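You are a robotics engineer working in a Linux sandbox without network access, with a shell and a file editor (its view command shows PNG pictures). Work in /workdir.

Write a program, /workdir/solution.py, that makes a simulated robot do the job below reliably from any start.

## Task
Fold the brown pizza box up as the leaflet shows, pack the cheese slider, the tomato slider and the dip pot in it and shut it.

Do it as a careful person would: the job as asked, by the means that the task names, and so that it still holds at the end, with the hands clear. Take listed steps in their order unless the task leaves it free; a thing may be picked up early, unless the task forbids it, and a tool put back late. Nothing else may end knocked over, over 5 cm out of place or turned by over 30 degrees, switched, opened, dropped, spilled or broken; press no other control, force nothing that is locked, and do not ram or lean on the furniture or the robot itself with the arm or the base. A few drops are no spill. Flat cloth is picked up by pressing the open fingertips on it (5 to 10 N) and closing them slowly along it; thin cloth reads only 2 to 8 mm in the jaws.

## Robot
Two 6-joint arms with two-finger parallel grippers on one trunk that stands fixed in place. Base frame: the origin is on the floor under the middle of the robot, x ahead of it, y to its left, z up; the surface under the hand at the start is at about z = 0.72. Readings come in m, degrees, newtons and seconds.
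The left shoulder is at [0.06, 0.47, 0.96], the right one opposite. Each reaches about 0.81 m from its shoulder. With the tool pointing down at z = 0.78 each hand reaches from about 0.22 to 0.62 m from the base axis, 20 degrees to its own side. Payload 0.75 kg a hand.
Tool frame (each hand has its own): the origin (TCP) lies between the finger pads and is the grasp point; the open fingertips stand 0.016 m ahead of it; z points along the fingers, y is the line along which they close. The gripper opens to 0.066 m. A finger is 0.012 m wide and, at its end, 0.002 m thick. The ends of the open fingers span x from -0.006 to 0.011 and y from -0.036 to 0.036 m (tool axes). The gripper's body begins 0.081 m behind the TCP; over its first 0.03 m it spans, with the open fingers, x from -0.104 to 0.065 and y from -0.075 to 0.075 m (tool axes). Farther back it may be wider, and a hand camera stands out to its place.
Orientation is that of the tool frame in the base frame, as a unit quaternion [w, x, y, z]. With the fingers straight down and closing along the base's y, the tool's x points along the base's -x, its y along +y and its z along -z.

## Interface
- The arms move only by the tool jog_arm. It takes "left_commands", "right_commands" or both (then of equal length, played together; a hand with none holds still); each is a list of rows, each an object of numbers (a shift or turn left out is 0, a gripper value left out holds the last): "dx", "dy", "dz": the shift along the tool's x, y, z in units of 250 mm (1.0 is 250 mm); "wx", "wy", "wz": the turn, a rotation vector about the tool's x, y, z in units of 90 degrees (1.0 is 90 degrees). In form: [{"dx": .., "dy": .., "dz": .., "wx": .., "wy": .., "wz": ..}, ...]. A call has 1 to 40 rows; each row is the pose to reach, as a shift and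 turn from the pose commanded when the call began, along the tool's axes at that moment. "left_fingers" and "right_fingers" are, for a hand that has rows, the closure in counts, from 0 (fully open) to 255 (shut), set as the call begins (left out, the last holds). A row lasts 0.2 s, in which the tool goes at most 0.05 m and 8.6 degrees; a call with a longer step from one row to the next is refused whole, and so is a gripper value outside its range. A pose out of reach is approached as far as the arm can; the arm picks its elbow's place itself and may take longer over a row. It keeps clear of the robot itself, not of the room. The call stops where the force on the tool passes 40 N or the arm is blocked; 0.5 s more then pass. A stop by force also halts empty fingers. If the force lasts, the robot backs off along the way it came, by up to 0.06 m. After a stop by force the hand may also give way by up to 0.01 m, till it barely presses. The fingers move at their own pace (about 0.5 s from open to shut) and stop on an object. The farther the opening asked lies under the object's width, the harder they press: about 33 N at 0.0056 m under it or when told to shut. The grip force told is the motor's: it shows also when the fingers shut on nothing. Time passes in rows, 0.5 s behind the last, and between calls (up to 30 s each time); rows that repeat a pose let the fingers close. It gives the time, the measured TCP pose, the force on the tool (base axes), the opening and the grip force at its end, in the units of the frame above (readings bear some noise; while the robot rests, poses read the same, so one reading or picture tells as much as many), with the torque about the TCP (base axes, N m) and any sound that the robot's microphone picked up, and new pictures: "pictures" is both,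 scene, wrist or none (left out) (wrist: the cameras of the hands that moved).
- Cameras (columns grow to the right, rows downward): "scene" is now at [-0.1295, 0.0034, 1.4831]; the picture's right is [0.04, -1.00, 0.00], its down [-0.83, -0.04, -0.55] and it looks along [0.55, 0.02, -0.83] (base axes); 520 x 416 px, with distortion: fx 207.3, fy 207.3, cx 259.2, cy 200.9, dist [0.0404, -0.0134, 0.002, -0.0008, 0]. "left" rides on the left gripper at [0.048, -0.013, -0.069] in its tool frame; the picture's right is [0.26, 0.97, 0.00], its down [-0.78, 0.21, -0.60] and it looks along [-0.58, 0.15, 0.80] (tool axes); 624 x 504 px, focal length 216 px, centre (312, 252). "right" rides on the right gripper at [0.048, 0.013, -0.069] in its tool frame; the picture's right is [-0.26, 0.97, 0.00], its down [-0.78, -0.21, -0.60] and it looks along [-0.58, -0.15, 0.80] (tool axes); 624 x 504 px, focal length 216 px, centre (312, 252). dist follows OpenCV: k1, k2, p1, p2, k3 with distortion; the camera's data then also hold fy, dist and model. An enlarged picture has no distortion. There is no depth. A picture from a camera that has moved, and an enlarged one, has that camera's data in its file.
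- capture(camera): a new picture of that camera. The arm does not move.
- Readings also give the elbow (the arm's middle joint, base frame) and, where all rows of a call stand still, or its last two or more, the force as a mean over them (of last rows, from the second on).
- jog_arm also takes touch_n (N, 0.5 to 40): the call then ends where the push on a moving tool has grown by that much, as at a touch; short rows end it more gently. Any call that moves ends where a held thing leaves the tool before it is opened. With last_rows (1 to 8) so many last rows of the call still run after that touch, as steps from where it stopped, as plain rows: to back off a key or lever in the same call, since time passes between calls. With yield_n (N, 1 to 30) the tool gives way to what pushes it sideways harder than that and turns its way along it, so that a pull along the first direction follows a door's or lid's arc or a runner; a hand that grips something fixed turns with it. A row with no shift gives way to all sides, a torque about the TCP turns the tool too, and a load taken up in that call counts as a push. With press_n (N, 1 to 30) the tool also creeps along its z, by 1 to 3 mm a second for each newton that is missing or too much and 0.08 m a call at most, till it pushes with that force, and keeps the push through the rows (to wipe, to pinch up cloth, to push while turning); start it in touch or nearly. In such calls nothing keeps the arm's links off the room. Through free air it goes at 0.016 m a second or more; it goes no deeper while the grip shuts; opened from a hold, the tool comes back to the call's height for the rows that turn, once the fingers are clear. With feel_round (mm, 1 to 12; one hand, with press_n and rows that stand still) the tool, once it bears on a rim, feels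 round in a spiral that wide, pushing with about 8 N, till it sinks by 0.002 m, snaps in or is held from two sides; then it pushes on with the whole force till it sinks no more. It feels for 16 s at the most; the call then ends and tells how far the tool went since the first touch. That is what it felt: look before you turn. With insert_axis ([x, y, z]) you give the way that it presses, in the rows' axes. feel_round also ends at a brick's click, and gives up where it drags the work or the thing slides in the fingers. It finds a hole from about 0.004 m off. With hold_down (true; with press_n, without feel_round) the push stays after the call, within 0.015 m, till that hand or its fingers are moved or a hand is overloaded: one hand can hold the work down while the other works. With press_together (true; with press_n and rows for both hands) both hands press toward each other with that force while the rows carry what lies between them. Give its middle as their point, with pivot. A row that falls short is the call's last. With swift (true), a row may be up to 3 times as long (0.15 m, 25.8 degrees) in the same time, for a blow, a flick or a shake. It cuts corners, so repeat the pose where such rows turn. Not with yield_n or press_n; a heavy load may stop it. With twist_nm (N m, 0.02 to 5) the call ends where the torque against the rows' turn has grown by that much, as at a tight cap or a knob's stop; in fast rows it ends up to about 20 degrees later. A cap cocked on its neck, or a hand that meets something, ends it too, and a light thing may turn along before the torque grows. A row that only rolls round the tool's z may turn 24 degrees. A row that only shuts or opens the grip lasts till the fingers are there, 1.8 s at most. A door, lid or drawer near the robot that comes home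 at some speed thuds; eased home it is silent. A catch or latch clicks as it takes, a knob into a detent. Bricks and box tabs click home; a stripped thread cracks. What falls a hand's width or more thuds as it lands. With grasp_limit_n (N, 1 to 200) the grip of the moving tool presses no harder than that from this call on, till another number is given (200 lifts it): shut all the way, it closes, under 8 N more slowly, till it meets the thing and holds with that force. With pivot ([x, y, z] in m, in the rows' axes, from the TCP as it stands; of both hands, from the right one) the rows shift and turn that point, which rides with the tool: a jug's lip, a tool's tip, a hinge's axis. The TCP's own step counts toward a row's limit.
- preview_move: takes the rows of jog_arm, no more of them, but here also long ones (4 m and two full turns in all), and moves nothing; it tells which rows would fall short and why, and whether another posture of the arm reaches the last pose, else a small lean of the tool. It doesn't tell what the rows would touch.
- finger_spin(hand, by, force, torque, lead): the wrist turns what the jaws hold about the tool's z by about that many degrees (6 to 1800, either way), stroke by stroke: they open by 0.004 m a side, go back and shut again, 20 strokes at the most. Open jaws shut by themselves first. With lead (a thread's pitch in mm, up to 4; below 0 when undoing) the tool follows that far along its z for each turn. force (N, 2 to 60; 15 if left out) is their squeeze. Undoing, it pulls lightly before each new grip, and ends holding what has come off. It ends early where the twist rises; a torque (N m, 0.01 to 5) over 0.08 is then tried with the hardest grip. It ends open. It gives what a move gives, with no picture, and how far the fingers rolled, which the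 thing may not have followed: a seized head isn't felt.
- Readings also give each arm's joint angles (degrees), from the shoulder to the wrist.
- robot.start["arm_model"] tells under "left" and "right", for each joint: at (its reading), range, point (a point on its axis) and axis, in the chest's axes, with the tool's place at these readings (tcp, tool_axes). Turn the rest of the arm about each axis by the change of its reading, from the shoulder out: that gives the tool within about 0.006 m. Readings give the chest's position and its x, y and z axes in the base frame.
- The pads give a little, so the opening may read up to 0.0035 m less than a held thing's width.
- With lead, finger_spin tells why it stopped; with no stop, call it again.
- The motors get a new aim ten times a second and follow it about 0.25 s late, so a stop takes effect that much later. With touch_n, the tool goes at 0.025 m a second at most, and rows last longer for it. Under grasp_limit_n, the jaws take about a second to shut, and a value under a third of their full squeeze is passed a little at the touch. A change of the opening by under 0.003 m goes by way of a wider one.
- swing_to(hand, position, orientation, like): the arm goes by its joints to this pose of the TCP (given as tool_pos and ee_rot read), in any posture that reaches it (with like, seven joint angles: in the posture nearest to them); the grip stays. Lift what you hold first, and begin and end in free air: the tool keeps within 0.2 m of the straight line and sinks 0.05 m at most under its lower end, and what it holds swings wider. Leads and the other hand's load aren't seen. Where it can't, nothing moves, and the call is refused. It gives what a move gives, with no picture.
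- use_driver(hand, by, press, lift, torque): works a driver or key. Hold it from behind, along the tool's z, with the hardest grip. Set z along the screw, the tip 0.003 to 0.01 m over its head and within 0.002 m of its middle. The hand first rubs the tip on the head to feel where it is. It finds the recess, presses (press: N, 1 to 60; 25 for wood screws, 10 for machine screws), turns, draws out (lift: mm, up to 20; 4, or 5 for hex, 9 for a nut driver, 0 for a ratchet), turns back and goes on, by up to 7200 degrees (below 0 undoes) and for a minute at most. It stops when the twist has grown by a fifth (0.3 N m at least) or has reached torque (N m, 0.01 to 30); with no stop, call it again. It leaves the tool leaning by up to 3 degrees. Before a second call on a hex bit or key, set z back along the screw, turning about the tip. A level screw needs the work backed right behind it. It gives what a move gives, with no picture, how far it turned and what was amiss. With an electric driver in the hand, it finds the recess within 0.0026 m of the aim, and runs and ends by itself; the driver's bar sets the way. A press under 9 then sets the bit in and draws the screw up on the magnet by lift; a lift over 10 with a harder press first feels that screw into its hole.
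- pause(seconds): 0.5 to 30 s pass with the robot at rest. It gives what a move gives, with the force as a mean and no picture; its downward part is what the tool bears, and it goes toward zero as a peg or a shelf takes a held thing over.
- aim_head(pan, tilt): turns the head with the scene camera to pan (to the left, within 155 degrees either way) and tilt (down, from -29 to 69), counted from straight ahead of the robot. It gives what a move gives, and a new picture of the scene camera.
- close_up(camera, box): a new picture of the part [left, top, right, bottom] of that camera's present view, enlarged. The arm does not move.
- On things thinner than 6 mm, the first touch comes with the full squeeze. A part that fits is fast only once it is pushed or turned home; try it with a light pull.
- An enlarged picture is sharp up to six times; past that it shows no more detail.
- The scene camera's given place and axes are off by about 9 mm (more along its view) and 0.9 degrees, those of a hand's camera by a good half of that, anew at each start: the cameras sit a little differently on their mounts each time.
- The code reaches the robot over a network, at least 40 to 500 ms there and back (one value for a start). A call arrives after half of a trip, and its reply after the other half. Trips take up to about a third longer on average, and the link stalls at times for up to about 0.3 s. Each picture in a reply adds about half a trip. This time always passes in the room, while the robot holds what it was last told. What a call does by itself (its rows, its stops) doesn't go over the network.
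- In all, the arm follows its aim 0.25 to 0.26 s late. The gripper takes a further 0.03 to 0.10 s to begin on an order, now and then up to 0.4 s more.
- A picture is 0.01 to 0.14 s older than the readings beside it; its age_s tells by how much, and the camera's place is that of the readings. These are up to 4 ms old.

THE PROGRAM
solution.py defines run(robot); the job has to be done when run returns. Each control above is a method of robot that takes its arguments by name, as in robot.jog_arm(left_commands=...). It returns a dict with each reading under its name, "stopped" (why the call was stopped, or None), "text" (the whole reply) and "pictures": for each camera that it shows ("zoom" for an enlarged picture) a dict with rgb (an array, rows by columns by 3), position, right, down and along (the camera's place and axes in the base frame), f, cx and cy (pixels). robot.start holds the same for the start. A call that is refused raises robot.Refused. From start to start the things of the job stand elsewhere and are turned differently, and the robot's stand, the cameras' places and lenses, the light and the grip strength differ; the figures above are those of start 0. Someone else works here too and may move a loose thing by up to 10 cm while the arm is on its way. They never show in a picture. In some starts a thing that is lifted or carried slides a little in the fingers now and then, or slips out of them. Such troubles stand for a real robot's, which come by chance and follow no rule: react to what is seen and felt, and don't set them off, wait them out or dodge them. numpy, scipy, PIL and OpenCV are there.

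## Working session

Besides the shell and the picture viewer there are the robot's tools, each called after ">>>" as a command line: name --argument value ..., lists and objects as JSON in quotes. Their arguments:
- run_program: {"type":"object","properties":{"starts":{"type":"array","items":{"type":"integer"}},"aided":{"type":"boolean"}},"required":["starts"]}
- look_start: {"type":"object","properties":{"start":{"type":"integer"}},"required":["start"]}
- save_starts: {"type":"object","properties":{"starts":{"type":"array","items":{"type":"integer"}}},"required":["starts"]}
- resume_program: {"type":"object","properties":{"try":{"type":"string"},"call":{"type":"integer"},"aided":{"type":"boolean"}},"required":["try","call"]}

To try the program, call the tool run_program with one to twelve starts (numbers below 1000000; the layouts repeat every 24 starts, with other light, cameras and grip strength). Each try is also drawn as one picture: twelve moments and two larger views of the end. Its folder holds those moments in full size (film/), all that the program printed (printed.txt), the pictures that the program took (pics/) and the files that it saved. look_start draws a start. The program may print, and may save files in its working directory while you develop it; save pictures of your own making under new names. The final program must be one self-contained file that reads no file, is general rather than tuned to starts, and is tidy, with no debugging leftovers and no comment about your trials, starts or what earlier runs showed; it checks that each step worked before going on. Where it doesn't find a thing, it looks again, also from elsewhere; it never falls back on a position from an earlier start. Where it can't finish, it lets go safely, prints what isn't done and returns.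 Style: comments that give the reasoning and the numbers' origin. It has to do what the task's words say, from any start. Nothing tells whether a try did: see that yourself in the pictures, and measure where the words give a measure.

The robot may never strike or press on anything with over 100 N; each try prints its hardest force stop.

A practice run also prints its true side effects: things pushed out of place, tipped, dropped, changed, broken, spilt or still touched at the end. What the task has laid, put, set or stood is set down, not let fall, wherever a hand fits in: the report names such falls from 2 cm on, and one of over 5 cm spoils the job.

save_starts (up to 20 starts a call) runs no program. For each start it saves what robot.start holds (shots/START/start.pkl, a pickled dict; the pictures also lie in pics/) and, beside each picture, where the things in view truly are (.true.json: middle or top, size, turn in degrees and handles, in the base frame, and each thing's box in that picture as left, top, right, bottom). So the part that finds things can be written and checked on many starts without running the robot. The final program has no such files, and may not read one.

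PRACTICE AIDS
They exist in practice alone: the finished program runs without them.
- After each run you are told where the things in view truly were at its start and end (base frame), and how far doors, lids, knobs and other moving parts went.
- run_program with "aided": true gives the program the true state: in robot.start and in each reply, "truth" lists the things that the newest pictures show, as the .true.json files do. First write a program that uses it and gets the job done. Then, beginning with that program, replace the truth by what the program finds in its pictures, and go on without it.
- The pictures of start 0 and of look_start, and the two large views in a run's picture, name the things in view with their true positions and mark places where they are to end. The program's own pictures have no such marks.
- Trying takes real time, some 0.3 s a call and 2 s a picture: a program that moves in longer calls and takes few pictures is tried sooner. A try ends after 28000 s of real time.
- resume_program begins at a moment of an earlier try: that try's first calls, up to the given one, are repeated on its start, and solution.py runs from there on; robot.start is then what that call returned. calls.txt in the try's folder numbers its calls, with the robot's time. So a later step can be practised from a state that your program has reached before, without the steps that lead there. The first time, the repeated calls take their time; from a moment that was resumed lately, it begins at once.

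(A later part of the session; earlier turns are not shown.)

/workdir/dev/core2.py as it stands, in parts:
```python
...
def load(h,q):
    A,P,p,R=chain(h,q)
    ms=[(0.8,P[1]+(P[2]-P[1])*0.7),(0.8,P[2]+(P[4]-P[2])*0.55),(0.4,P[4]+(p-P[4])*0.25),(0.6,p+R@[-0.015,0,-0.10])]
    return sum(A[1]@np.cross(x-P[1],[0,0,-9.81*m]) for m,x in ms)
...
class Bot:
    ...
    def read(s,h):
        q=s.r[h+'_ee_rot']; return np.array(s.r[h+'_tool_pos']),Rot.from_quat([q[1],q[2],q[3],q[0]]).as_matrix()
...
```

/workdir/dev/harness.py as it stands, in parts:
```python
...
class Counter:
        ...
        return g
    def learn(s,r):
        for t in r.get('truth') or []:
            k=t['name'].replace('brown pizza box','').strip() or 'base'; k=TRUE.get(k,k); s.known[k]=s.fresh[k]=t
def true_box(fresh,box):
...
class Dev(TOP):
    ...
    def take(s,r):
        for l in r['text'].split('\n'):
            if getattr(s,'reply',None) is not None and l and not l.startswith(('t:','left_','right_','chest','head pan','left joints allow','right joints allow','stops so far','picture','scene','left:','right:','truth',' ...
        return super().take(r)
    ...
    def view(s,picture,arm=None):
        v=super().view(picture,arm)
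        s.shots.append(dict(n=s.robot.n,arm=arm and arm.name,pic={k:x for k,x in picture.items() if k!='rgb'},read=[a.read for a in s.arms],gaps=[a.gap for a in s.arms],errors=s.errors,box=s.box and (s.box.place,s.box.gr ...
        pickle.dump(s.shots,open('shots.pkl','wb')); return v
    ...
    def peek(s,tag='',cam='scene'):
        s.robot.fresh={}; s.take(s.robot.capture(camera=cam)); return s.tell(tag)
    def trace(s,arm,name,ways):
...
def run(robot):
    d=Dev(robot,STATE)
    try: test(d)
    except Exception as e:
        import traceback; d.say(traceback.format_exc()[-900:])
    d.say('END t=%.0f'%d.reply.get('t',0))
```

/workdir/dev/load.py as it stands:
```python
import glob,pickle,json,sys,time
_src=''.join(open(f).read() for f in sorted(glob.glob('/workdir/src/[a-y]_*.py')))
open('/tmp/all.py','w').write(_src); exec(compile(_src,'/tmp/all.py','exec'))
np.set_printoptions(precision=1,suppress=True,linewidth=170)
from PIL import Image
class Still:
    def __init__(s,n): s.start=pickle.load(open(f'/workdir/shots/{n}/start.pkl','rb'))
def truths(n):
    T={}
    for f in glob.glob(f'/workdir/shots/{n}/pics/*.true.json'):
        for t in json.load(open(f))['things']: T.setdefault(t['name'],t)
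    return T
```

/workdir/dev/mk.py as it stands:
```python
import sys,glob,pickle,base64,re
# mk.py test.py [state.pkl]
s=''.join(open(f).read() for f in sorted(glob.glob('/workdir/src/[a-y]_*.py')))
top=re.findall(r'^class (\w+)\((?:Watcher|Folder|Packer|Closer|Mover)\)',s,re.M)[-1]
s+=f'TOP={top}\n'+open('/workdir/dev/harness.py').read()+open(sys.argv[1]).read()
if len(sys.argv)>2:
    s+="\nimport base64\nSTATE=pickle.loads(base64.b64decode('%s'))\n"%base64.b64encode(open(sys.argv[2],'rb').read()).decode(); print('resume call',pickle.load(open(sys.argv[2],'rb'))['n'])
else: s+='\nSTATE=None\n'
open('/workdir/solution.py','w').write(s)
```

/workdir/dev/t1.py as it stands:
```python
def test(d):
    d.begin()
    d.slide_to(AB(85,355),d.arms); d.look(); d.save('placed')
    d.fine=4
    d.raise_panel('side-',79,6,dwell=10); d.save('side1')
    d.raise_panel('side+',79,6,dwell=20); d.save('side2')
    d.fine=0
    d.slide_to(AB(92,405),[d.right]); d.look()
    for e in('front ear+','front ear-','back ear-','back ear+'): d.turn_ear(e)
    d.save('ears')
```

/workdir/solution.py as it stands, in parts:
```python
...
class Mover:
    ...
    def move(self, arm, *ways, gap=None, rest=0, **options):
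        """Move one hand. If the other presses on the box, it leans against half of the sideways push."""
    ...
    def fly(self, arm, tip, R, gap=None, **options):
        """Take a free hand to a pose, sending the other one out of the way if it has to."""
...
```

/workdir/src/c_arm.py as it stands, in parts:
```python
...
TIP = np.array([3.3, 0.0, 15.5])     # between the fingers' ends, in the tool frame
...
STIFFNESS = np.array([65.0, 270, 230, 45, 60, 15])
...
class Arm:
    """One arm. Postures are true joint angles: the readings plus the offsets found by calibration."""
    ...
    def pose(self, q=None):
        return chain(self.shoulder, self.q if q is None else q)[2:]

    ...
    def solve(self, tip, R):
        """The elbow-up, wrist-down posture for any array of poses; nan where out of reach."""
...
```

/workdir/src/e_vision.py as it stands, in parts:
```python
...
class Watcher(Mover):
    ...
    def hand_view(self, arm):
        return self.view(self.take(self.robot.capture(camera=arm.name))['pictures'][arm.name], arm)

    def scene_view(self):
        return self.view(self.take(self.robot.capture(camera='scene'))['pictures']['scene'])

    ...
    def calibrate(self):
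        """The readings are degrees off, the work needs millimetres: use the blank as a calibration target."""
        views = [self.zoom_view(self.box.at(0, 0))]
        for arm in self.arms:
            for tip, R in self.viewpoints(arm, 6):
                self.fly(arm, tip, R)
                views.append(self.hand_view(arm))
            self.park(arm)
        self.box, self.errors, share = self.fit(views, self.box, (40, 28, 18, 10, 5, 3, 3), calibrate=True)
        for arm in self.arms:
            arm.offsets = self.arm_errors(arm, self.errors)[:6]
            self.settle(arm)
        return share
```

>>> run_program --starts '[1,20]' --aided true

```text
start 1: the program ran to its end; ended at 2 s after 1 calls; force stops 0; side effects: none; picture: runs/021_start1/film.png
truly, at the start (base frame, m): brown pizza box middle [0.288, -0.219, 0.721], turned 149.0 degrees; cheese slider middle [0.539, 0.097, 0.745], turned 143.0 degrees; brown pizza box inside top [0.287, -0.221, 0.723], turned 149.0 degrees; tomato slider middle [0.487, 0.027, 0.745], turned -177.0 degrees; dip pot middle [0.592, 0.168, 0.738], turned 143.0 degrees; brown pizza box front wall middle [0.35, -0.118, 0.721], turned to -0.0 degrees (shut 90.0, open 0.0); brown pizza box left front ear middle [0.455, -0.184, 0.721], turned to -0.0 degrees (shut 90.0, open 0.0); brown pizza box left side middle [0.394, -0.284, 0.721], turned to 0.0 degrees (shut 90.0, open 0.0); brown pizza box wall top middle [0.366, -0.091, 0.721], turned to -0.0 degrees (shut 90.0, open 0.0); brown pizza box inner wall middle [0.382, -0.065, 0.721], turned to -0.0 degrees (shut 90.0, open 0.0); brown pizza box right front ear middle [0.243, -0.055, 0.721], turned to -0.0 degrees (shut 90.0, open 0.0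); order tray middle [0.539, 0.097, 0.724], turned 143.0 degrees; brown pizza box back wall middle [0.226, -0.321, 0.721], turned to -0.0 degrees (shut 90.0, open 0.0); brown pizza box right side middle [0.182, -0.155, 0.721], turned to 0.0 degrees (shut 90.0, open 0.0); brown pizza box left back ear middle [0.333, -0.384, 0.721], turned to 0.0 degrees (shut 90.0, open 0.0); pizza box leaflet middle [0.407, -0.51, 0.853], turned -131.0 degrees
truly, at the end (base frame, m): brown pizza box middle [0.288, -0.219, 0.721], turned 149.0 degrees; cheese slider middle [0.539, 0.097, 0.745], turned 143.0 degrees; brown pizza box inside top [0.287, -0.221, 0.723], turned 149.0 degrees; tomato slider middle [0.487, 0.027, 0.745], turned -177.0 degrees; dip pot middle [0.592, 0.168, 0.738], turned 143.0 degrees; brown pizza box front wall middle [0.35, -0.118, 0.721], turned to -0.0 degrees (shut 90.0, open 0.0); brown pizza box left front ear middle [0.455, -0.184, 0.721], turned to -0.0 degrees (shut 90.0, open 0.0); brown pizza box left side middle [0.394, -0.284, 0.721], turned to 0.0 degrees (shut 90.0, open 0.0); brown pizza box wall top middle [0.366, -0.091, 0.721], turned to -0.0 degrees (shut 90.0, open 0.0); brown pizza box inner wall middle [0.382, -0.065, 0.721], turned to -0.0 degrees (shut 90.0, open 0.0); brown pizza box right front ear middle [0.243, -0.055, 0.721], turned to -0.0 degrees (shut 90.0, open 0.0); order tray middle [0.539, 0.097, 0.724], turned 143.0 degrees; brown pizza box back wall middle [0.226, -0.321, 0.721], turned to -0.0 degrees (shut 90.0, open 0.0); brown pizza box right side middle [0.182, -0.155, 0.721], turned to 0.0 degrees (shut 90.0, open 0.0); brown pizza box left back ear middle [0.333, -0.384, 0.721], turned to 0.0 degrees (shut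 90.0, open 0.0); pizza box leaflet middle [0.407, -0.51, 0.853], turned -131.0 degrees
truly, parts that move: brown pizza box front wall turns from 90 (shut) to 0 (open) degrees: -0 at the start, -0 to -0 on the way, -0 at the end; brown pizza box left front ear turns from 90 (shut) to 0 (open) degrees: -0 at the start, -0 to -0 on the way, -0 at the end; brown pizza box left side turns from 90 (shut) to 0 (open) degrees: 0 at the start, 0 to 0 on the way, 0 at the end; brown pizza box wall top turns from 90 (shut) to 0 (open) degrees: -0 at the start, -0 to -0 on the way, -0 at the end; brown pizza box inner wall turns from 90 (shut) to 0 (open) degrees: -0 at the start, -0 to -0 on the way, -0 at the end; brown pizza box right front ear turns from 90 (shut) to 0 (open) degrees: -0 at the start, -0 to -0 on the way, -0 at the end; brown pizza box back wall turns from 90 (shut) to 0 (open) degrees: -0 at the start, -0 to -0 on the way, -0 at the end; brown pizza box right side turns from 90 (shut) to 0 (open) degrees: 0 at the start, 0 to 0 on the way, 0 at the end

start 20: the program ran to its end; ended at 2 s after 1 calls; force stops 0; side effects: none; picture: runs/021_start20/film.png
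truly, at the start (base frame, m): brown pizza box middle [0.327, -0.247, 0.721], turned 114.0 degrees; cheese slider middle [0.594, 0.038, 0.745], turned -45.0 degrees; brown pizza box inside top [0.325, -0.247, 0.723], turned 114.0 degrees; tomato slider middle [0.656, 0.101, 0.745], turned -5.0 degrees; dip pot middle [0.532, -0.024, 0.738], turned -45.0 degrees; brown pizza box front wall middle [0.436, -0.199, 0.721], turned to -0.0 degrees (shut 90.0, open 0.0); brown pizza box wall top middle [0.464, -0.186, 0.721], turned to -0.0 degrees (shut 90.0, open 0.0); brown pizza box right front ear middle [0.384, -0.086, 0.721], turned to -0.0 degrees (shut 90.0, open 0.0); brown pizza box right side middle [0.276, -0.133, 0.721], turned to 0.0 degrees (shut 90.0, open 0.0); brown pizza box inner wall middle [0.492, -0.174, 0.721], turned to -0.0 degrees (shut 90.0, open 0.0); brown pizza box left front ear middle [0.484, -0.313, 0.721], turned to -0.0 degrees (shut 90.0, open 0.0); brown pizza box left side middle [0.377, -0.36, 0.721], turned to 0.0 degrees (shut 90.0, open 0.0); brown pizza box back wall middle [0.217, -0.295, 0.721], turned to -0.0 degrees (shut 90.0, open 0.0); brown pizza box left back ear middle [0.269, -0.408, 0.721], turned to 0.0 degrees (shut 90.0, open 0.0); order tray middle [0.594, 0.038, 0.724], turned -45.0 degrees; pizza box leaflet middle [0.449, -0.538, 0.853], turned -141.0 degrees
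truly, at the end (base frame, m): brown pizza box middle [0.327, -0.247, 0.721], turned 114.0 degrees; cheese slider middle [0.594, 0.038, 0.745], turned -45.0 degrees; brown pizza box inside top [0.325, -0.247, 0.723], turned 114.0 degrees; tomato slider middle [0.656, 0.101, 0.745], turned -5.0 degrees; dip pot middle [0.532, -0.024, 0.738], turned -45.0 degrees; brown pizza box front wall middle [0.436, -0.199, 0.721], turned to -0.0 degrees (shut 90.0, open 0.0); brown pizza box wall top middle [0.464, -0.186, 0.721], turned to -0.0 degrees (shut 90.0, open 0.0); brown pizza box right front ear middle [0.384, -0.086, 0.721], turned to -0.0 degrees (shut 90.0, open 0.0); brown pizza box right side middle [0.276, -0.133, 0.721], turned to 0.0 degrees (shut 90.0, open 0.0); brown pizza box inner wall middle [0.492, -0.174, 0.721], turned to -0.0 degrees (shut 90.0, open 0.0); brown pizza box left front ear middle [0.484, -0.313, 0.721], turned to -0.0 degrees (shut 90.0, open 0.0); brown pizza box left side middle [0.377, -0.36, 0.721], turned to 0.0 degrees (shut 90.0, open 0.0); brown pizza box back wall middle [0.217, -0.295, 0.721], turned to -0.0 degrees (shut 90.0, open 0.0); brown pizza box left back ear middle [0.269, -0.408, 0.721], turned to 0.0 degrees (shut 90.0, open 0.0); order tray middle [0.594, 0.038, 0.724], turned -45.0 degrees; pizza box leaflet middle [0.449, -0.538, 0.853], turned -141.0 degrees
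truly, parts that move: brown pizza box front wall turns from 90 (shut) to 0 (open) degrees: -0 at the start, -0 to -0 on the way, -0 at the end; brown pizza box wall top turns from 90 (shut) to 0 (open) degrees: -0 at the start, -0 to -0 on the way, -0 at the end; brown pizza box right front ear turns from 90 (shut) to 0 (open) degrees: -0 at the start, -0 to -0 on the way, -0 at the end; brown pizza box right side turns from 90 (shut) to 0 (open) degrees: 0 at the start, 0 to 0 on the way, 0 at the end; brown pizza box inner wall turns from 90 (shut) to 0 (open) degrees: -0 at the start, -0 to -0 on the way, -0 at the end; brown pizza box left front ear turns from 90 (shut) to 0 (open) degrees: -0 at the start, -0 to -0 on the way, -0 at the end; brown pizza box left side turns from 90 (shut) to 0 (open) degrees: 0 at the start, 0 to 0 on the way, 0 at the end; brown pizza box back wall turns from 90 (shut) to 0 (open) degrees: -0 at the start, -0 to -0 on the way, -0 at the end
```

```bash
cd /workdir; cat runs/021_start1/log.txt
```

```text
0 found [ 280. -224.   60.]
1 | 4.22 times; it has an f, cx and cy of its own
1   File "solution.py", line 1186, in test
    d.begin()
    ~~~~~~~^^
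  File "solution.py", line 1171, in begin
    s.say('found',s.box.place); s.robot.fresh={}; share=s.calibrate(); b,_=true_box(s.robot.fresh,s.box); s.shift=s.box.place-b.place
                                                        ~~~~~~~~~~~^^
  File "solution.py", line 847, in calibrate
    views = [self.zoom_view(self.box.at(0, 0))]
             ~~~~~~~~~~~~~~^^^^^^^^^^^^^^^^^^^
  File "solution.py", line 781, in zoom_view
    reply = self.take(self.robot.close_up(camera='scene', box=limits.astype(int).tolist()))
  File "solution.py", line 1133, in take
    return super().take(r)
           ~~~~~~~~~~~~^^^
  File "solution.py", line 386, in take
    q = np.radians(np.delete(reply[arm.name + '_joint angles'], 2)) * arm.signs
                             ~~~~~^^^^^^^^^^^^^^^^^^^^^^^^^^^^
KeyError: 'left_joint angles'

1 END t=0
```

```bash
cd /workdir; python3 - <<'E'
s=open('src/e_vision.py').read()
s=s.replace("self.take(self.robot.capture(camera=arm.name))","self.robot.capture(camera=arm.name)").replace("self.take(self.robot.capture(camera='scene'))","self.robot.capture(camera='scene')").replace("self.take(self.robot.close_up(camera='scene', box=limits.astype(int).tolist()))","self.robot.close_up(camera='scene', box=limits.astype(int).tolist())")
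s=s.replace("""                self.fly(arm, tip, R)
                views.append(self.hand_view(arm))""","""                self.fly(arm, tip, R)
                self.move(arm, rest=1)
                views.append(self.hand_view(arm))""")
open('src/e_vision.py','w').write(s)
s=open('dev/harness.py').read()
s=s.replace("s.take(s.robot.capture(camera=cam))","s.robot.capture(camera=cam)").replace("truth=s.reply.get('truth')","truth=s.robot.last").replace("    def learn(s,r):\n","    def learn(s,r):\n        s.last=r.get('truth')\n")
open('dev/harness.py','w').write(s)
E
python3 dev/mk.py dev/t1.py; wc -l solution.py src/*; cat > /tmp/smoke.py <<'E'
import os,json
exec(compile(open('/workdir/solution.py').read(),'/workdir/solution.py','exec'))
os.chdir('/tmp/dry')
class F:
    Refused=RuntimeError
    start=pickle.load(open('/workdir/shots/1/start.pkl','rb')); start['truth']=json.load(open('/workdir/shots/1/pics/000_scene.true.json'))['things']
    def jog_arm(s,**k): json.dumps(k); return s.start
    def capture(s,**k): return s.start
    def close_up(s,**k): json.dumps(k); return dict(pictures=dict(zoom={k:v for k,v in s.start['pictures']['scene'].items() if k!='dist'}))
run(F()); print(open('log.txt').read()[-1500:])
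E
python3 /tmp/smoke.py
```

```text
  1198 solution.py
   106 src/a_head.py
    94 src/b_box.py
   138 src/c_arm.py
   236 src/d_motion.py
   286 src/e_vision.py
   224 src/f_fold.py
  2282 total
8  83.7 268. ] ff [-0.  14.7 -3.4] F [-0.1  0.   0.8] gap 66.0
60    T  [ 299.8 -207.7   58.8]  
61   side- r tip [ 49.2 -46.9 290.7] err [ -0.8  72.5 253.5] ff [ 0.   6.8 -3.3] F [-0.1  0.   0.8] gap 66.0
62    T  [ 299.8 -207.7   58.8]  
63   side- r tip [ 49.2 -46.9 290.7] err [ -0.8  54.1 246. ] ff [0.  2.6 1.3] F [-0.1  0.   0.8] gap 66.0
64    T  [ 299.8 -207.7   58.8]  
65   side- r tip [ 49.2 -46.9 290.7] err [ -0.8  34.7 240. ] ff [-0.   3.7  0.2] F [-0.1  0.   0.8] gap 66.0
66    T  [ 299.8 -207.7   58.8]  
67   side- r tip [ 49.2 -46.9 290.7] err [ -0.8  17.5 241.8] ff [ 0.   4.2 -1.5] F [-0.1  0.   0.8] gap 66.0
68    T  [ 299.8 -207.7   58.8]  
69   side- r tip [ 49.2 -46.9 290.7] err [ -0.8   2.4 250.2] ff [-0.   3.8 -3.5] F [-0.1  0.   0.8] gap 66.0
70    T  [ 299.8 -207.7   58.8]  
71   side- r tip [ 49.2 -46.9 290.7] err [ -0.8  -0.8 253.2] ff [-0.   3.6 -4. ] F [-0.1  0.   0.8] gap 66.0
72    T  [ 299.8 -207.7   58.8]  
72 Traceback (most recent call last):
  File "/workdir/solution.py", line 1183, in run
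    try: test(d)
         ~~~~^^^
  File "/workdir/solution.py", line 1191, in test
    d.raise_panel('side-',79,6,dwell=10); d.save('side1')
    ~~~~~~~~~~~~~^^^^^^^^^^^^^^^^^^^^^^^
  File "/workdir/solution.py", line 1021, in raise_panel
    self.take(self.robot.pause(seconds=dwell))
              ^^^^^^^^^^^^^^^^
  File "/workdir/solution.py", line 1093, in __getattr__
    f=getattr(s._r,k)
AttributeError: 'F' object has no attribute 'pause'

72 END t=0
```

>>> run_program --starts '[1]' --aided true

```text
start 1: the program ran to its end; ended at 293 s after 144 calls; force stops 1, the hardest at 40 N; side effects: slider box right back ear is still touched; picture: runs/022_start1/film.png
truly, at the start (base frame, m): brown pizza box middle [0.288, -0.219, 0.721], turned 149.0 degrees; cheese slider middle [0.539, 0.097, 0.745], turned 143.0 degrees; brown pizza box inside top [0.287, -0.221, 0.723], turned 149.0 degrees; tomato slider middle [0.487, 0.027, 0.745], turned -177.0 degrees; dip pot middle [0.592, 0.168, 0.738], turned 143.0 degrees; brown pizza box front wall middle [0.35, -0.118, 0.721], turned to -0.0 degrees (shut 90.0, open 0.0); brown pizza box left front ear middle [0.455, -0.184, 0.721], turned to -0.0 degrees (shut 90.0, open 0.0); brown pizza box left side middle [0.394, -0.284, 0.721], turned to 0.0 degrees (shut 90.0, open 0.0); brown pizza box wall top middle [0.366, -0.091, 0.721], turned to -0.0 degrees (shut 90.0, open 0.0); brown pizza box inner wall middle [0.382, -0.065, 0.721], turned to -0.0 degrees (shut 90.0, open 0.0); brown pizza box right front ear middle [0.243, -0.055, 0.721], turned to -0.0 degrees (shut 90.0, open 0.0); order tray middle [0.539, 0.097, 0.724], turned 143.0 degrees; brown pizza box back wall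 middle [0.226, -0.321, 0.721], turned to -0.0 degrees (shut 90.0, open 0.0); brown pizza box right side middle [0.182, -0.155, 0.721], turned to 0.0 degrees (shut 90.0, open 0.0); brown pizza box left back ear middle [0.333, -0.384, 0.721], turned to 0.0 degrees (shut 90.0, open 0.0); pizza box leaflet middle [0.407, -0.51, 0.853], turned -131.0 degrees
truly, at the end (base frame, m): brown pizza box middle [0.269, -0.079, 0.721], turned 127.0 degrees; cheese slider middle [0.559, 0.112, 0.745], turned 142.0 degrees; brown pizza box inside top [0.268, -0.08, 0.723], turned 127.0 degrees; tomato slider middle [0.505, 0.043, 0.745], turned -178.0 degrees; dip pot middle [0.612, 0.182, 0.738], turned 142.0 degrees; brown pizza box left side middle [0.344, -0.178, 0.722], turned to 0.0 degrees (shut 90.0, open 0.0); brown pizza box back wall middle [0.174, -0.15, 0.722], turned to 0.0 degrees (shut 90.0, open 0.0); brown pizza box left back ear middle [0.249, -0.248, 0.722], turned to 0.3 degrees (shut 90.0, open 0.0); brown pizza box front wall middle [0.365, -0.008, 0.721], turned to -0.0 degrees (shut 90.0, open 0.0); brown pizza box right side middle [0.195, 0.021, 0.722], turned to 0.7 degrees (shut 90.0, open 0.0); brown pizza box left front ear middle [0.438, -0.108, 0.722], turned to 0.2 degrees (shut 90.0, open 0.0); brown pizza box left lid wing middle [0.147, -0.311, 0.722], turned to 0.1 degrees (shut 90.0, open 0.0); brown pizza box right back ear middle [0.101, -0.049, 0.722], turned to -0.0 degrees (shut 90.0, open 0.0); brown pizza box wall top middle [0.39, 0.011, 0.722], turned to 0.0 degrees (shut 90.0, open 0.0); brown pizza box lid middle [0.082, -0.218, 0.722], turned to -0.0 degrees (shut 90.0, open 0.0); brown pizza box inner wall middle [0.414, 0.029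, 0.722], turned to 0.1 degrees (shut 90.0, open 0.0)
truly, parts that move: brown pizza box front wall turns from 90 (shut) to 0 (open) degrees: -0 at the start, -0 to 0.7 on the way, -0 at the end; brown pizza box left front ear turns from 90 (shut) to 0 (open) degrees: -0 at the start, -0 to 0.4 on the way, 0.2 at the end; brown pizza box left side turns from 90 (shut) to 0 (open) degrees: 0 at the start, -0.2 to 10.5 on the way, 0 at the end; brown pizza box wall top turns from 90 (shut) to 0 (open) degrees: -0 at the start, -0.1 to 0.3 on the way, 0 at the end; brown pizza box inner wall turns from 90 (shut) to 0 (open) degrees: -0 at the start, -0.1 to 0.2 on the way, 0.1 at the end; brown pizza box right front ear turns from 90 (shut) to 0 (open) degrees: -0 at the start, -0 to 0.5 on the way, 0.2 at the end; brown pizza box back wall turns from 90 (shut) to 0 (open) degrees: -0 at the start, -0.1 to 0.1 on the way, 0 at the end; brown pizza box right side turns from 90 (shut) to 0 (open) degrees: 0 at the start, 0 to 0.8 on the way, 0.7 at the end
```

```bash
cd /workdir; cat $(ls -d runs/*|tail -1)/log.txt | cut -c1-190
```

```text
0 found [ 280. -224.   60.]
39 cal share 0.69 [ 289.6 -213.2   58.9] off truth [1.4 6.1 0.2] ['cheese slider', 'tomato slider', 'dip pot', 'leaflet']
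39 [-0.5  0.2  0.5  3.1  1.1  1.3  0.1 -0.6 -0.1  6.8  0.8  0.3]
39 [-0.8 -0.  -0.3  4.4 -0.2  2.4  0.  -0.2 -0.5  4.6  3.9 -4.8]
39 STATE cal t=90
39 team 87 apart 71: l 26 at [65. 75.] z [-0.53, -0.19] q [-65.  55.  72. -41.  31. 104.] | r 30 at [-65. -75.] z [-0.11, -0.02] q [ 35.  26. 126.  -7.  33. -91.]
52    T look [ 326.3 -165.1   38. ]  
52 STATE placed t=119
52 team 76 apart 32: r 21 at [ -50. -140.] z [0.09, 0.21] q [ 20.  29. 121.  26.  32. -40.] | l 25 at [-30.  59.] z [-0.4, -0.36] q [-66.  59.  63. -33.  35. 101.]
59   start r tip [ -51.6 -127.4    6.5] err [-1.6  4.7  1.5] ff [ 0.  15.  -3.1] F [ -2.7 -21.9   8.5] gap 42.9
60 | stopped in row 4 (left hand): the force on the tool passed its limit at 40 N (the readings are from after the stop); the commanded pose is now the measured one
60   side- r tip [ -53.5 -120.5    9. ] err [0. 0. 0.] ff [0. 0. 0.] F [-2.9 -0.4  1.7] gap 40.0
61    T  [ 317.7 -155.9   36.3]  
62   side- r tip [ -53.1 -112.    29.6] err [-3.1  7.2 -5.5] ff [ 0.   6.7 -3.2] F [ 3.7 -0.3 -2.8] gap 40.0
63    T  [ 317.7 -155.9   36.3]  
64   side- r tip [-49.5 -98.2  40.4] err [ 0.5  3.4 -2.2] ff [-0.   2.6  1.3] F [ 3.4 -0.5 -3.3] gap 40.0
65    T  [ 317.7 -155.9   36.3]  
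66   side- r tip [-50.1 -74.8  45.9] err [-0.1  6.2 -2.9] ff [-0.   3.7  0.2] F [ 3.3 -0.8 -3. ] gap 40.0
67    T  [ 317.7 -155.9   36.3]  
68   side- r tip [-52.2 -55.4  43.4] err [-2.2  8.4 -3.5] ff [-0.   4.2 -1.5] F [1.7 0.3 1. ] gap 40.0
69    T  [ 317.7 -155.9   36.3]  
70   side- r tip [-54.3 -42.1  33.7] err [-4.3  6.7 -4.8] ff [-0.   3.8 -3.5] F [-1.4 -0.5  1.9] gap 40.0
71    T  [ 317.8 -155.8   36.3]  
72   side- r tip [-53.9 -39.6  30.9] err [-3.9  6.1 -4.6] ff [-0.   3.6 -4. ] F [-0.9 -0.4  2.5] gap 40.0
73    T  [ 317.8 -155.8   36.3]  
78    T look [ 317.7 -155.9   36.3]  
81   start r tip [-52.6 -95.1   6.6] err [-2.1 37.1  1.8] ff [ 0.  15.  -3.1] F [ 1.4 -5.1 11.1] gap 40.3
82   side- r tip [-59.2 -89.2  15.9] err [-8.6 40.9 -4.9] ff [-0.  14.6 -3.4] F [ 2.8 -0.9 -3.5] gap 40.0
83    T  [ 288.1 -129.1   31. ]  
84   side- r tip [ -54.2 -110.3   30.6] err [-3.6  9.  -4.5] ff [-0.   6.7 -3.3] F [ 3.9 -0.9 -2.3] gap 40.0
85    T  [ 288.1 -129.1   31. ]  
86   side- r tip [-49.6 -95.9  41.9] err [ 0.9  5.7 -0.7] ff [-0.   2.6  1.3] F [ 4.6 -0.9 -3. ] gap 40.0
87    T  [ 288.2 -129.    31. ]  
88   side- r tip [-51.1 -73.2  46.7] err [-0.5  7.8 -2. ] ff [0.  3.7 0.2] F [ 3.6 -0.4 -3. ] gap 40.0
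89    T  [ 288.1 -129.1   31. ]  
90   side- r tip [-52.2 -53.4  45. ] err [-1.7 10.5 -1.9] ff [ 0.   4.2 -1.5] F [ 0.5 -0.6  1.2] gap 40.0
91    T  [ 288.1 -129.1   31. ]  
92   side- r tip [-52.8 -41.1  36. ] err [-2.2  7.7 -2.5] ff [-0.   3.8 -3.5] F [ 0.9 -1.2  1.3] gap 40.0
93    T  [ 288.1 -129.1   31. ]  
94   side- r tip [-53.1 -38.6  32.6] err [-2.5  7.  -2.9] ff [ 0.   3.6 -4. ] F [ 1.2 -0.5  1.7] gap 40.0
95    T  [ 288.1 -129.1   31. ]  
100    T look [ 288.2 -129.    31. ]  
103   start r tip [ -62.4 -100.7    5.9] err [-10.   31.6   1.2] ff [-0. 15. -3.] F [-0.2 -5.5 11.2] gap 40.3
104   side- r tip [-66.5 -96.5  17. ] err [-14.1  33.7  -3.7] ff [ 0.  14.7 -3.4] F [ 3.3 -0.8 -3. ] gap 40.0
105    T  [ 269.5 -101.1   28.6]  
106   side- r tip [ -60.8 -112.2   30.9] err [-8.4  7.3 -4.2] ff [ 0.   6.8 -3.3] F [ 0.5 -0.4 -2.4] gap 40.0
107    T  [ 269.5 -101.1   28.6]  
108   side- r tip [-55.4 -95.9  41.1] err [-3.1  5.8 -1.4] ff [0.  2.6 1.3] F [ 0.5 -1.6 -1.7] gap 40.0
109    T  [ 269.5 -101.1   28.6]  
110   side- r tip [-57.9 -73.7  46.1] err [-5.5  7.4 -2.6] ff [0.  3.7 0.2] F [-0.7 -0.2 -3.8] gap 40.0
111    T  [ 269.5 -101.1   28.6]  
112   side- r tip [-59.  -56.   43.6] err [-6.6  8.  -3.3] ff [ 0.   4.2 -1.5] F [-2.4 -2.   2.1] gap 40.0
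113    T  [ 269.5 -101.1   28.6]  
114   side- r tip [-60.2 -42.3  34.4] err [-7.8  6.6 -4.1] ff [-0.   3.8 -3.5] F [-2.5 -1.4  1.1] gap 40.0
115    T  [ 269.5 -101.1   28.6]  
116   side- r tip [-60.1 -40.4  30.8] err [-7.7  5.4 -4.7] ff [-0.   3.6 -4. ] F [-2.7 -0.6  3.1] gap 40.0
117    T  [ 269.5 -101.1   28.6]  
122    T look [ 269.5 -101.1   28.6]  
125   start r tip [ -57.1 -118.6    5.9] err [-3.9 13.8  1.2] ff [-0. 15. -3.] F [ -1.5 -14.7   1.9] gap 41.9
126   side- r tip [ -58.2 -115.9   18. ] err [-5.  14.4 -2.8] ff [-0.  14.7 -3.4] F [ 5.8 -9.3 -4.6] gap 41.6
127    T  [269.9 -71.9  37.1]  S+=1 S-=10
128   side- r tip [ -59.3 -114.    30.9] err [-6.1  5.6 -4.2] ff [-0.   6.8 -3.3] F [-0.7 -0.7 -2.9] gap 40.0
129    T  [270.9 -73.3  36.9]  S+=1
130   side- r tip [-57.2 -96.3  40.7] err [-4.   5.4 -1.9] ff [0.  2.6 1.3] F [-1.4 -0.8 -3.7] gap 40.0
131    T  [270.9 -73.3  36.9]  S+=1
132   side- r tip [-59.1 -74.5  45.5] err [-5.9  6.8 -3.2] ff [0.  3.7 0.2] F [-0.8 -1.6 -1.6] gap 40.0
133    T  [270.9 -73.3  36.9]  S+=1
134   side- r tip [-58.1 -60.5  44.4] err [-4.9  3.6 -2.5] ff [-0.   4.2 -1.5] F [-3.8 -5.5  1.9] gap 40.0
135    T  [270.9 -73.3  36.9]  S+=1
136   side- r tip [-56.7 -56.1  35.9] err [-3.5 -7.  -2.6] ff [-0.   3.8 -3.5] F [ -8.1 -16.   10.9] gap 40.0
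137    T  [270.9 -73.1  37. ]  S+=1
138   side- r tip [-55.1 -54.9  31.6] err [-1.9 -9.  -3.9] ff [ 0.   3.6 -4. ] F [ -3.8 -15.3   5.2] gap 40.0
139    T  [270.9 -72.9  36.9]  S+=1
144    T look [270.9 -72.4  36.8]  S+=1
144 Traceback (most recent call last):
  File "solution.py", line 1183, in run
    try: test(d)
         ~~~~^^^
  File "solution.py", line 1191, in test
    d.raise_panel('side-',79,6,dwell=10); d.save('side1')
    ~~~~~~~~~~~~~^^^^^^^^^^^^^^^^^^^^^^^
  File "solution.py", line 1031, in raise_panel
    raise GiveUp(f'the {name} does not stay up')
<run_path>.GiveUp: the side- does not stay up

144 END t=291
```

```bash
cd /workdir; cat > dev/rec.py <<'E'
import sys
exec(open('/workdir/dev/load.py').read())
R=pickle.load(open(sys.argv[1]+'/rec.pkl','rb')); A={h:Arm(h) for h in('left','right')}
for n,h,q,m,sl,F,f,sent,off in R:
    if int(sys.argv[2])<=n<=int(sys.argv[3]):
        a=A[h]; p=a.pose(m)[0]; qc=a.solve(sent[0]+sent[1]@TIP,sent[1])+off
        print(n,h[0],(p-[0,0,720]).round(),'err',p-a.pose(q)[0],'ff',F.round(),'F',f.round(),'lag*K',(qc-m)*STIFFNESS,'s',''.join('-0+'[int(round(x))+1] for x in sl))
E
python3 dev/rec.py runs/022_start1 40 60
```

```text
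40 l [ 258. -123.   27.] err [-1.3 -4.   2.8] ff [0. 0. 0.] F [-3.  5.  2.] lag*K [ 0.4  0.3  4.  -2.2 -0.8  0.6] s -+---+
41 l [ 263. -118.   23.] err [ 3.9  0.6 -0.4] ff [0. 0. 0.] F [ 2. -4. -2.] lag*K [-0.1 -4.6  2.9  0.2 -0.3 -0. ] s +0+--+
42 l [ 261. -116.    5.] err [ 2.2  2.4 -0.8] ff [  0.   0. -14.] F [ 0. -2. 11.] lag*K [-0.1  6.4  5.9  1.4  0.2 -0.3] s +++++0
43 r [ 327. -309.   27.] err [ 6.9 -1.4  5.5] ff [0. 0. 0.] F [1. 0. 2.] lag*K [ 1.2  5.7  2.8  0.4 -0.6  0.1] s +++--+
44 r [ 321. -307.   20.] err [ 0.7  0.6 -1.1] ff [0. 0. 0.] F [1. 0. 1.] lag*K [ 0.3  0.8  1.7  0.3  0.  -0.1] s ++++-+
45 r [ 318. -308.    4.] err [-2.  -0.4  0.2] ff [  0.   0. -14.] F [-2. -5. 21.] lag*K [-0.2  4.6  2.2  0.9 -1.1 -0.3] s ++++-+
45 l [ 261. -116.    5.] err [ 2.2  2.6 -0.9] ff [ -0.  -0. -14.] F [-1. -2. 11.] lag*K [-0.1  6.1  6.3  1.4 -0.  -0.3] s +++++0
46 l [308. -87.   3.] err [ 4.3  5.  -3.4] ff [  4.   2. -14.] F [-6. -1. 13.] lag*K [ 3.5  3.   6.8  1.4 -1.3 -0.1] s +-+-++
46 r [ 317. -284.    3.] err [-1.   6.2 -0.1] ff [ -0.   5. -14.] F [ 1. -8. 12.] lag*K [ 1.1  3.4  1.3  0.8 -0.7 -0.2] s ++-+++
47 l [ 275. -102.    5.] err [-28.8  -9.7  -0.6] ff [ -5.  -6. -14.] F [3. 4. 9.] lag*K [-3.4  3.6  5.   0.3  0.  -0.1] s ----++
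47 r [ 319. -296.    4.] err [ 0.9 -5.8  0.4] ff [  1.  -8. -14.] F [-2.  8. 18.] lag*K [-2.7  5.5  4.2 -0.3  0.3 -0.2] s -++-++
48 l [353. -71.   2.] err [49.2 21.3 -3.4] ff [ 10.   3. -14.] F [-10.   1.  11.] lag*K [ 4.2  1.8  6.   1.9 -1.  -0.3] s +--+-+
48 r [ 314. -263.    3.] err [-4.2 27.  -0.1] ff [ -2.  11. -14.] F [-0. -4.  7.] lag*K [ 0.4  0.5  1.1  1.  -0.1 -0.3] s +--+--
49 l [354. -71.  38.] err [ 0.9 -0.6 -4. ] ff [0. 0. 0.] F [ 4. -4. -2.] lag*K [ -0.4 -10.6   6.4   0.3  -0.7  -0.1] s --+++-
49 r [ 313. -263.   40.] err [-1.4 -0.1 -2.9] ff [0. 0. 0.] F [ 0.  1. -3.] lag*K [-0.5 -5.1 -0.2  0.3  0.1 -0.1] s --0++-
53 r [ 296. -349.  338.] err [-3.8  3.4 -2.4] ff [0. 0. 0.] F [-1. -1. -3.] lag*K [-1.4 -0.1 -4.5  0.3  0.3 -0.2] s ---+++
54 l [ 270. -135.   23.] err [ 3.2  2.1 -1.1] ff [0. 0. 0.] F [-3.  6.  2.] lag*K [-0.9 -0.2  0.2  0.7 -0.8 -0.3] s -+-++-
55 l [ 270. -135.   23.] err [ 3.   2.6 -1.1] ff [0. 0. 0.] F [ 2. -4. -3.] lag*K [-0.7 -6.6  1.3  0.3 -0.4 -0.1] s --++--
56 l [ 268. -136.    5.] err [ 1.   0.9 -1.2] ff [  0.   0. -20.] F [ 1. -3. 15.] lag*K [-0.3  9.7 10.9  0.7  1.   0. ] s -++++0
57 r [ 380. -305.   19.] err [6.6 1.1 2.1] ff [0. 0. 0.] F [0. 0. 2.] lag*K [-0.   1.2  5.5  0.5 -0.6  0. ] s -+++-+
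58 r [ 373. -307.   17.] err [-0.5 -0.8 -0. ] ff [0. 0. 0.] F [ 4.  1. -2.] lag*K [ 0.6 -2.8  0.4  0.1 -0.   0. ] s +-++-+
59 r [ 364. -297.    6.] err [-4.2  2.8  1.5] ff [-9. 12. -3.] F [ 11. -19.   8.] lag*K [ 6.9  4.7  2.1  1.9  2.1 -0.1] s ++++++
59 l [ 269. -137.    4.] err [ 2.3  0.6 -1.4] ff [  5.  -6. -20.] F [-7.  8. 17.] lag*K [ 2.4  6.7  6.   0.5 -0.7  0.1] s +--0-+
60 r [ 358. -293.    9.] err [0. 0. 0.] ff [0. 0. 0.] F [-2. -2.  2.] lag*K [-0.   0.1 -0.   0.   0.   0. ] s +-+-++
60 l [ 271. -139.    8.] err [0. 0. 0.] ff [0. 0. 0.] F [-1. -1.  1.] lag*K [-0.  -0.1  0.2 -0.  -0.1  0. ] s +--0-+
```

```bash
cd /workdir; for r in 015 016 017 018; do echo == $r; grep -v '^   |' runs/${r}_start5/log.txt | cut -c1-120 | awk '/ T /{printf "   ->%s\n",substr($0,index($0,"]")+1);next}{printf "%s",$0; if($0!~/ l tip/)printf "\n"}END{print ""}' | grep -v ' r tip' ; done; cat dev/e6.py
```

```text
== 015
STATE hold call 20
22 V1 l tip [  2.3 161.6  11.4] err [ 2.3 -0.4 -0.6] F [0.9 3.8 0.9] gap 24.123 down l tip [  0.1 162.6   0.7] err [0.1 2.6 0.7] F [ 1.9  9.  11.5] gap 24.924 edge l tip [  0.  161.5   0.9] err [ 0.  10.5  0.9] F [ 5.6 24.5 22.9] gap 26.025 push l tip [  1.  149.3   0.8] err [ 1.  -1.7  0.8] F [ 0.6 15.8  6.7] gap 25.8   -> 43.0 0 
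26 a=3 l tip [  1.7 147.7   1.6] err [ 1.7 -3.3 -1.3] F [-2.2  6.4 -4.4] gap 25.8   -> 43.0 0 RS=1
27 a=8 l tip [  2.1 147.    5.6] err [ 2.1 -3.6 -2. ] F [-2.7  8.2 -4.8] gap 25.8   -> 43.0 0 RS=5
28 a=20 l tip [  7.1 136.8  25.3] err [  7.1 -11.4   6.6] F [-1.1 -1.3 -2.5] gap 24.1   -> 43.0 0 
32 V3 l tip [  2.1 164.5   7.9] err [ 2.1  2.5 -4.1] F [1.8 3.7 1.6] gap 45.233 down l tip [  1.3 159.    0.2] err [ 1.3 -1.   0.2] F [2.5 6.1 2.6] gap 45.434 edge l tip [ -0.1 152.1   0.2] err [-0.1  1.1  0.2] F [1.5 7.3 4. ] gap 45.635 push l tip [  1.2 146.    0.5] err [ 1.2 -5.   0.5] F [ 0.6 18.   4. ] gap 46.9   -> 43.0 0 
36 a=3 l tip [  1.7 144.2   3. ] err [ 1.7 -6.8  0.2] F [-2.   4.5 -3.4] gap 46.9   -> 43.0 0 RS=3
STOP 37 stopped in row 4 (right hand): the force on the tool passed its limit at 40 N (the readings are from after the s
37 a=8 l tip [  2.9 138.1  12.2] err [0. 0. 0.] F [0.5 0.5 1.4] gap 45.2   -> 43.0 0 RS=1
38 a=20 l tip [  3.3 136.7  24.3] err [  2.9 -11.3   6.7] F [-1.4 -6.4 -2.6] gap 45.2   -> 43.0 0 RS=1
42 V2 l tip [-62.2 154.5  30.2] err [-62.2  -7.5  18.2] F [-0.3 -4.  -3.3] gap 45.2
== 016
22  l tip [  4.3 164.5  11.2] err [ 4.3  2.5 -2.8] F [1.1 3.4 1.3] gap 45.023 down l tip [  0.8 154.6   1.1] err [ 0.8 -3.4  1.1] F [1.1 4.9 1.8] gap 45.024 edge l tip [  0.2 151.    0.3] err [ 0.2 -0.   0.3] F [1.3 7.6 2.2] gap 45.225 push l tip [  0.2 149.4   0.3] err [ 0.2 -1.6  0.3] F [ 1.2 18.9  5.1] gap 47.1   -> 43.0 0 
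STATE push call 25
26 a=4 l tip [  0.3 149.4   0.4] err [ 0.3 -1.6 -3.4] F [-2.5  8.3 -4.7] gap 47.1   -> 43.0 0 
27 a=8 l tip [  0.3 149.5   0.9] err [ 0.3 -1.1 -6.7] F [-1.5 10.1 -4.5] gap 46.7   -> 43.0 0 RS=1

== 017
26 a=8 l tip [  0.1 149.1   1.5] err [ 0.1 -1.6 -6.1] F [-1.9  9.5 -5.2] gap 47.3   -> 43.0 0 RS=1
27 a=11 l tip [  0.2 148.8   3.2] err [ 0.2 -1.5 -7.2] F [-1.2 10.9 -3.8] gap 47.1   -> 43.0 0 RS=3
28 a=14 l tip [  0.4 148.5   6.8] err [ 0.4 -1.3 -6.5] F [-1.1 10.9 -4.9] gap 46.7   -> 43.0 0 RS=7
29 a=18 l tip [  0.2 148.2   9.6] err [ 0.2 -0.6 -7.3] F [-0.7 11.8 -5.7] gap 46.7   -> 43.0 0 RS=10
30 a=24 l tip [  0.4 146.9  14.1] err [ 0.4  0.  -8.1] F [-0.1 11.5 -4.6] gap 46.7   -> 43.0 0 RS=14
31 a=32 l tip [ 12.9 125.4  35.1] err [ 12.9 -18.1   5.9] F [ 0.3  0.6 -2. ] gap 45.0   -> 43.0 0 

== 018
27 fast l tip [  0.3 141.2  26.8] err [  0.3  13.  -19.1] F [ 2.5 33.1 10.1] gap 49.0   -> 43.0 0 RS=29
28 relax l tip [  1.  130.8  34. ] err [  1.    2.6 -11.9] F [-1.1 -0.9 -2. ] gap 45.2   -> 43.0 0 RS=9
29 off l tip [  0.3 161.7  45.6] err [ 0.3 -3.3  0.6] F [-1.6 -5.2 -2.2] gap 45.2   -> 43.0 0 RS=9
   -> 43.0 0 RS=25
STATE up call 32
33 top 70 l tip [ -2.6 115.2  38.1] err [-2.6  3.  -2.4] F [ 2.3 12.1  1.3] gap 46.0   -> 44.0 0 RS=66
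34 back 10 l tip [ -0.8 138.2   5.7] err [-0.8  0.1 -1.6] F [0.7 3.8 1.2] gap 45.2   -> 44.0 0 RS=32
35 top 90 l tip [-0.9 99.7 41.5] err [-0.9  1.7 -2. ] F [ 3.  12.4  2.4] gap 46.0   -> 44.0 0 RS=84
36 back 30 l tip [ -1.1 130.6  22.3] err [-1.1 -3.1  1.1] F [-1.8 -5.9 -3.2] gap 45.2   -> 44.0 0 RS=45
37 top 110 l tip [-1.  87.5 41.7] err [-1.   3.9  0.2] F [ 5.5 24.6  5.5] gap 45.8   -> 44.0 0 RS=100
38 back 45 l tip [ -0.7 123.8  32.2] err [-0.7 -3.5  2. ] F [-1.8 -6.9 -3.4] gap 45.2   -> 44.0 0 RS=54
39 top 125 l tip [-3.3 76.4 40. ] err [-3.3  2.7  3.2] F [ 5.1 27.5  7.8] gap 45.8   -> 44.0 0 RS=102
40 back 60 l tip [ -0.8 115.6  39.1] err [-0.8 -3.2  2. ] F [-2.2 -8.  -2.3] gap 45.2   -> 44.0 0 RS=56

def run(robot):
    b=Bot(robot); b.restore(STATE)
    B,c=boxT(b.box); W=lambda *p:c+B@np.array(p,float)/1000
    def setup(g,u):
        g=np.radians(g); Rl=B@frame([0,-np.sin(g),-np.cos(g)],[0,1,0]); off=np.array([0,45/2000,0])
        F=lambda v,z:W(u,v,z)-Rl@off
        A=lambda a,r=42:F(96.5+r*np.cos(np.radians(a))+1.5*np.sin(np.radians(a)),1.5+r*np.sin(np.radians(a))-1.5*np.cos(np.radians(a)))
        return Rl,off,F,A
    Rl,off,F,A=setup(8,0)
    N=20
    b.play(left=[b.goal('left')]*3,right=[b.goal('right')]*3,force={'left':B@[0,-N,0],'right':B@[0,11,-23]}); b.show('left','push',off); b.show('right')
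    rows=[(A(a,54.5),Rl,-N*B@[0,np.cos(np.radians(max(0,a-12))),np.sin(np.radians(max(0,a-12)))]) for a in np.linspace(0,56,9)[1:]]
    b.play(left=rows,pictures='scene'); b.show('left','fast',off); T=b.truth()
    b.play(left=[b.goal('left')]*3,right=[b.goal('right')]*3,force={'left':[0,0,0],'right':B@[0,3,-20]},pictures='scene'); b.show('left','relax',off); T=b.truth()
    b.go('left',F(165,45),hold=1,speed=0.005,pictures='scene'); b.show('left',f'off',off); T=b.truth()
    if T['right side']['now']<4:
        Rl,off,F,A=setup(52,70)
        b.play(left=b.arc('left',F(165,45),Rl,flip=True))
        b.go('left',F(162,14),hold=1,speed=0.01); b.learn('left'); b.show('left','wedge',off)
        b.go('left',F(158,1),hold=1,speed=0.004); b.show('left','down',off)
        b.go('left',F(151,1),hold=1,speed=0.003); b.show('left','edge',off)
        b.go('left',F(149,1),hold=3,F=B@[0,-6,-1],pictures='scene'); b.show('left','push',off); b.truth()
        b.go('left',F(145,1),hold=3,F=B@[0,-10,-3],pictures='both'); b.show('left','push',off); T=b.truth()
        b.go('left',F(140,1),hold=3,F=B@[0,-10,-3],pictures='both'); b.show('left','push',off); T=b.truth()
        if T['right side']['now']<2: return
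        b.go('left',A(20),hold=1,speed=0.005,F=[0,0,0],pictures='scene'); b.truth()
    else:
        b.go('left',F(158,1.5),hold=1,speed=0.005); b.go('left',F(145,1.5),hold=1,speed=0.003); b.go('left',A(30),hold=1,speed=0.005,pictures='scene'); b.truth()
    cur=25
    b.save('up')
    for top,back in((70,10),(90,30),(110,45),(125,60)):
        b.play(left=b.line('left',[(A(a),None) for a in np.linspace(cur,top,8)],0.005,hold=1),pictures='scene'); b.show('left',f'top {top}',off); b.truth()
        b.play(left=b.line('left',[(A(a),None) for a in np.linspace(top,back,8)],0.005,hold=1),pictures='scene'); b.show('left',f'back {back}',off); b.truth(); cur=back
```

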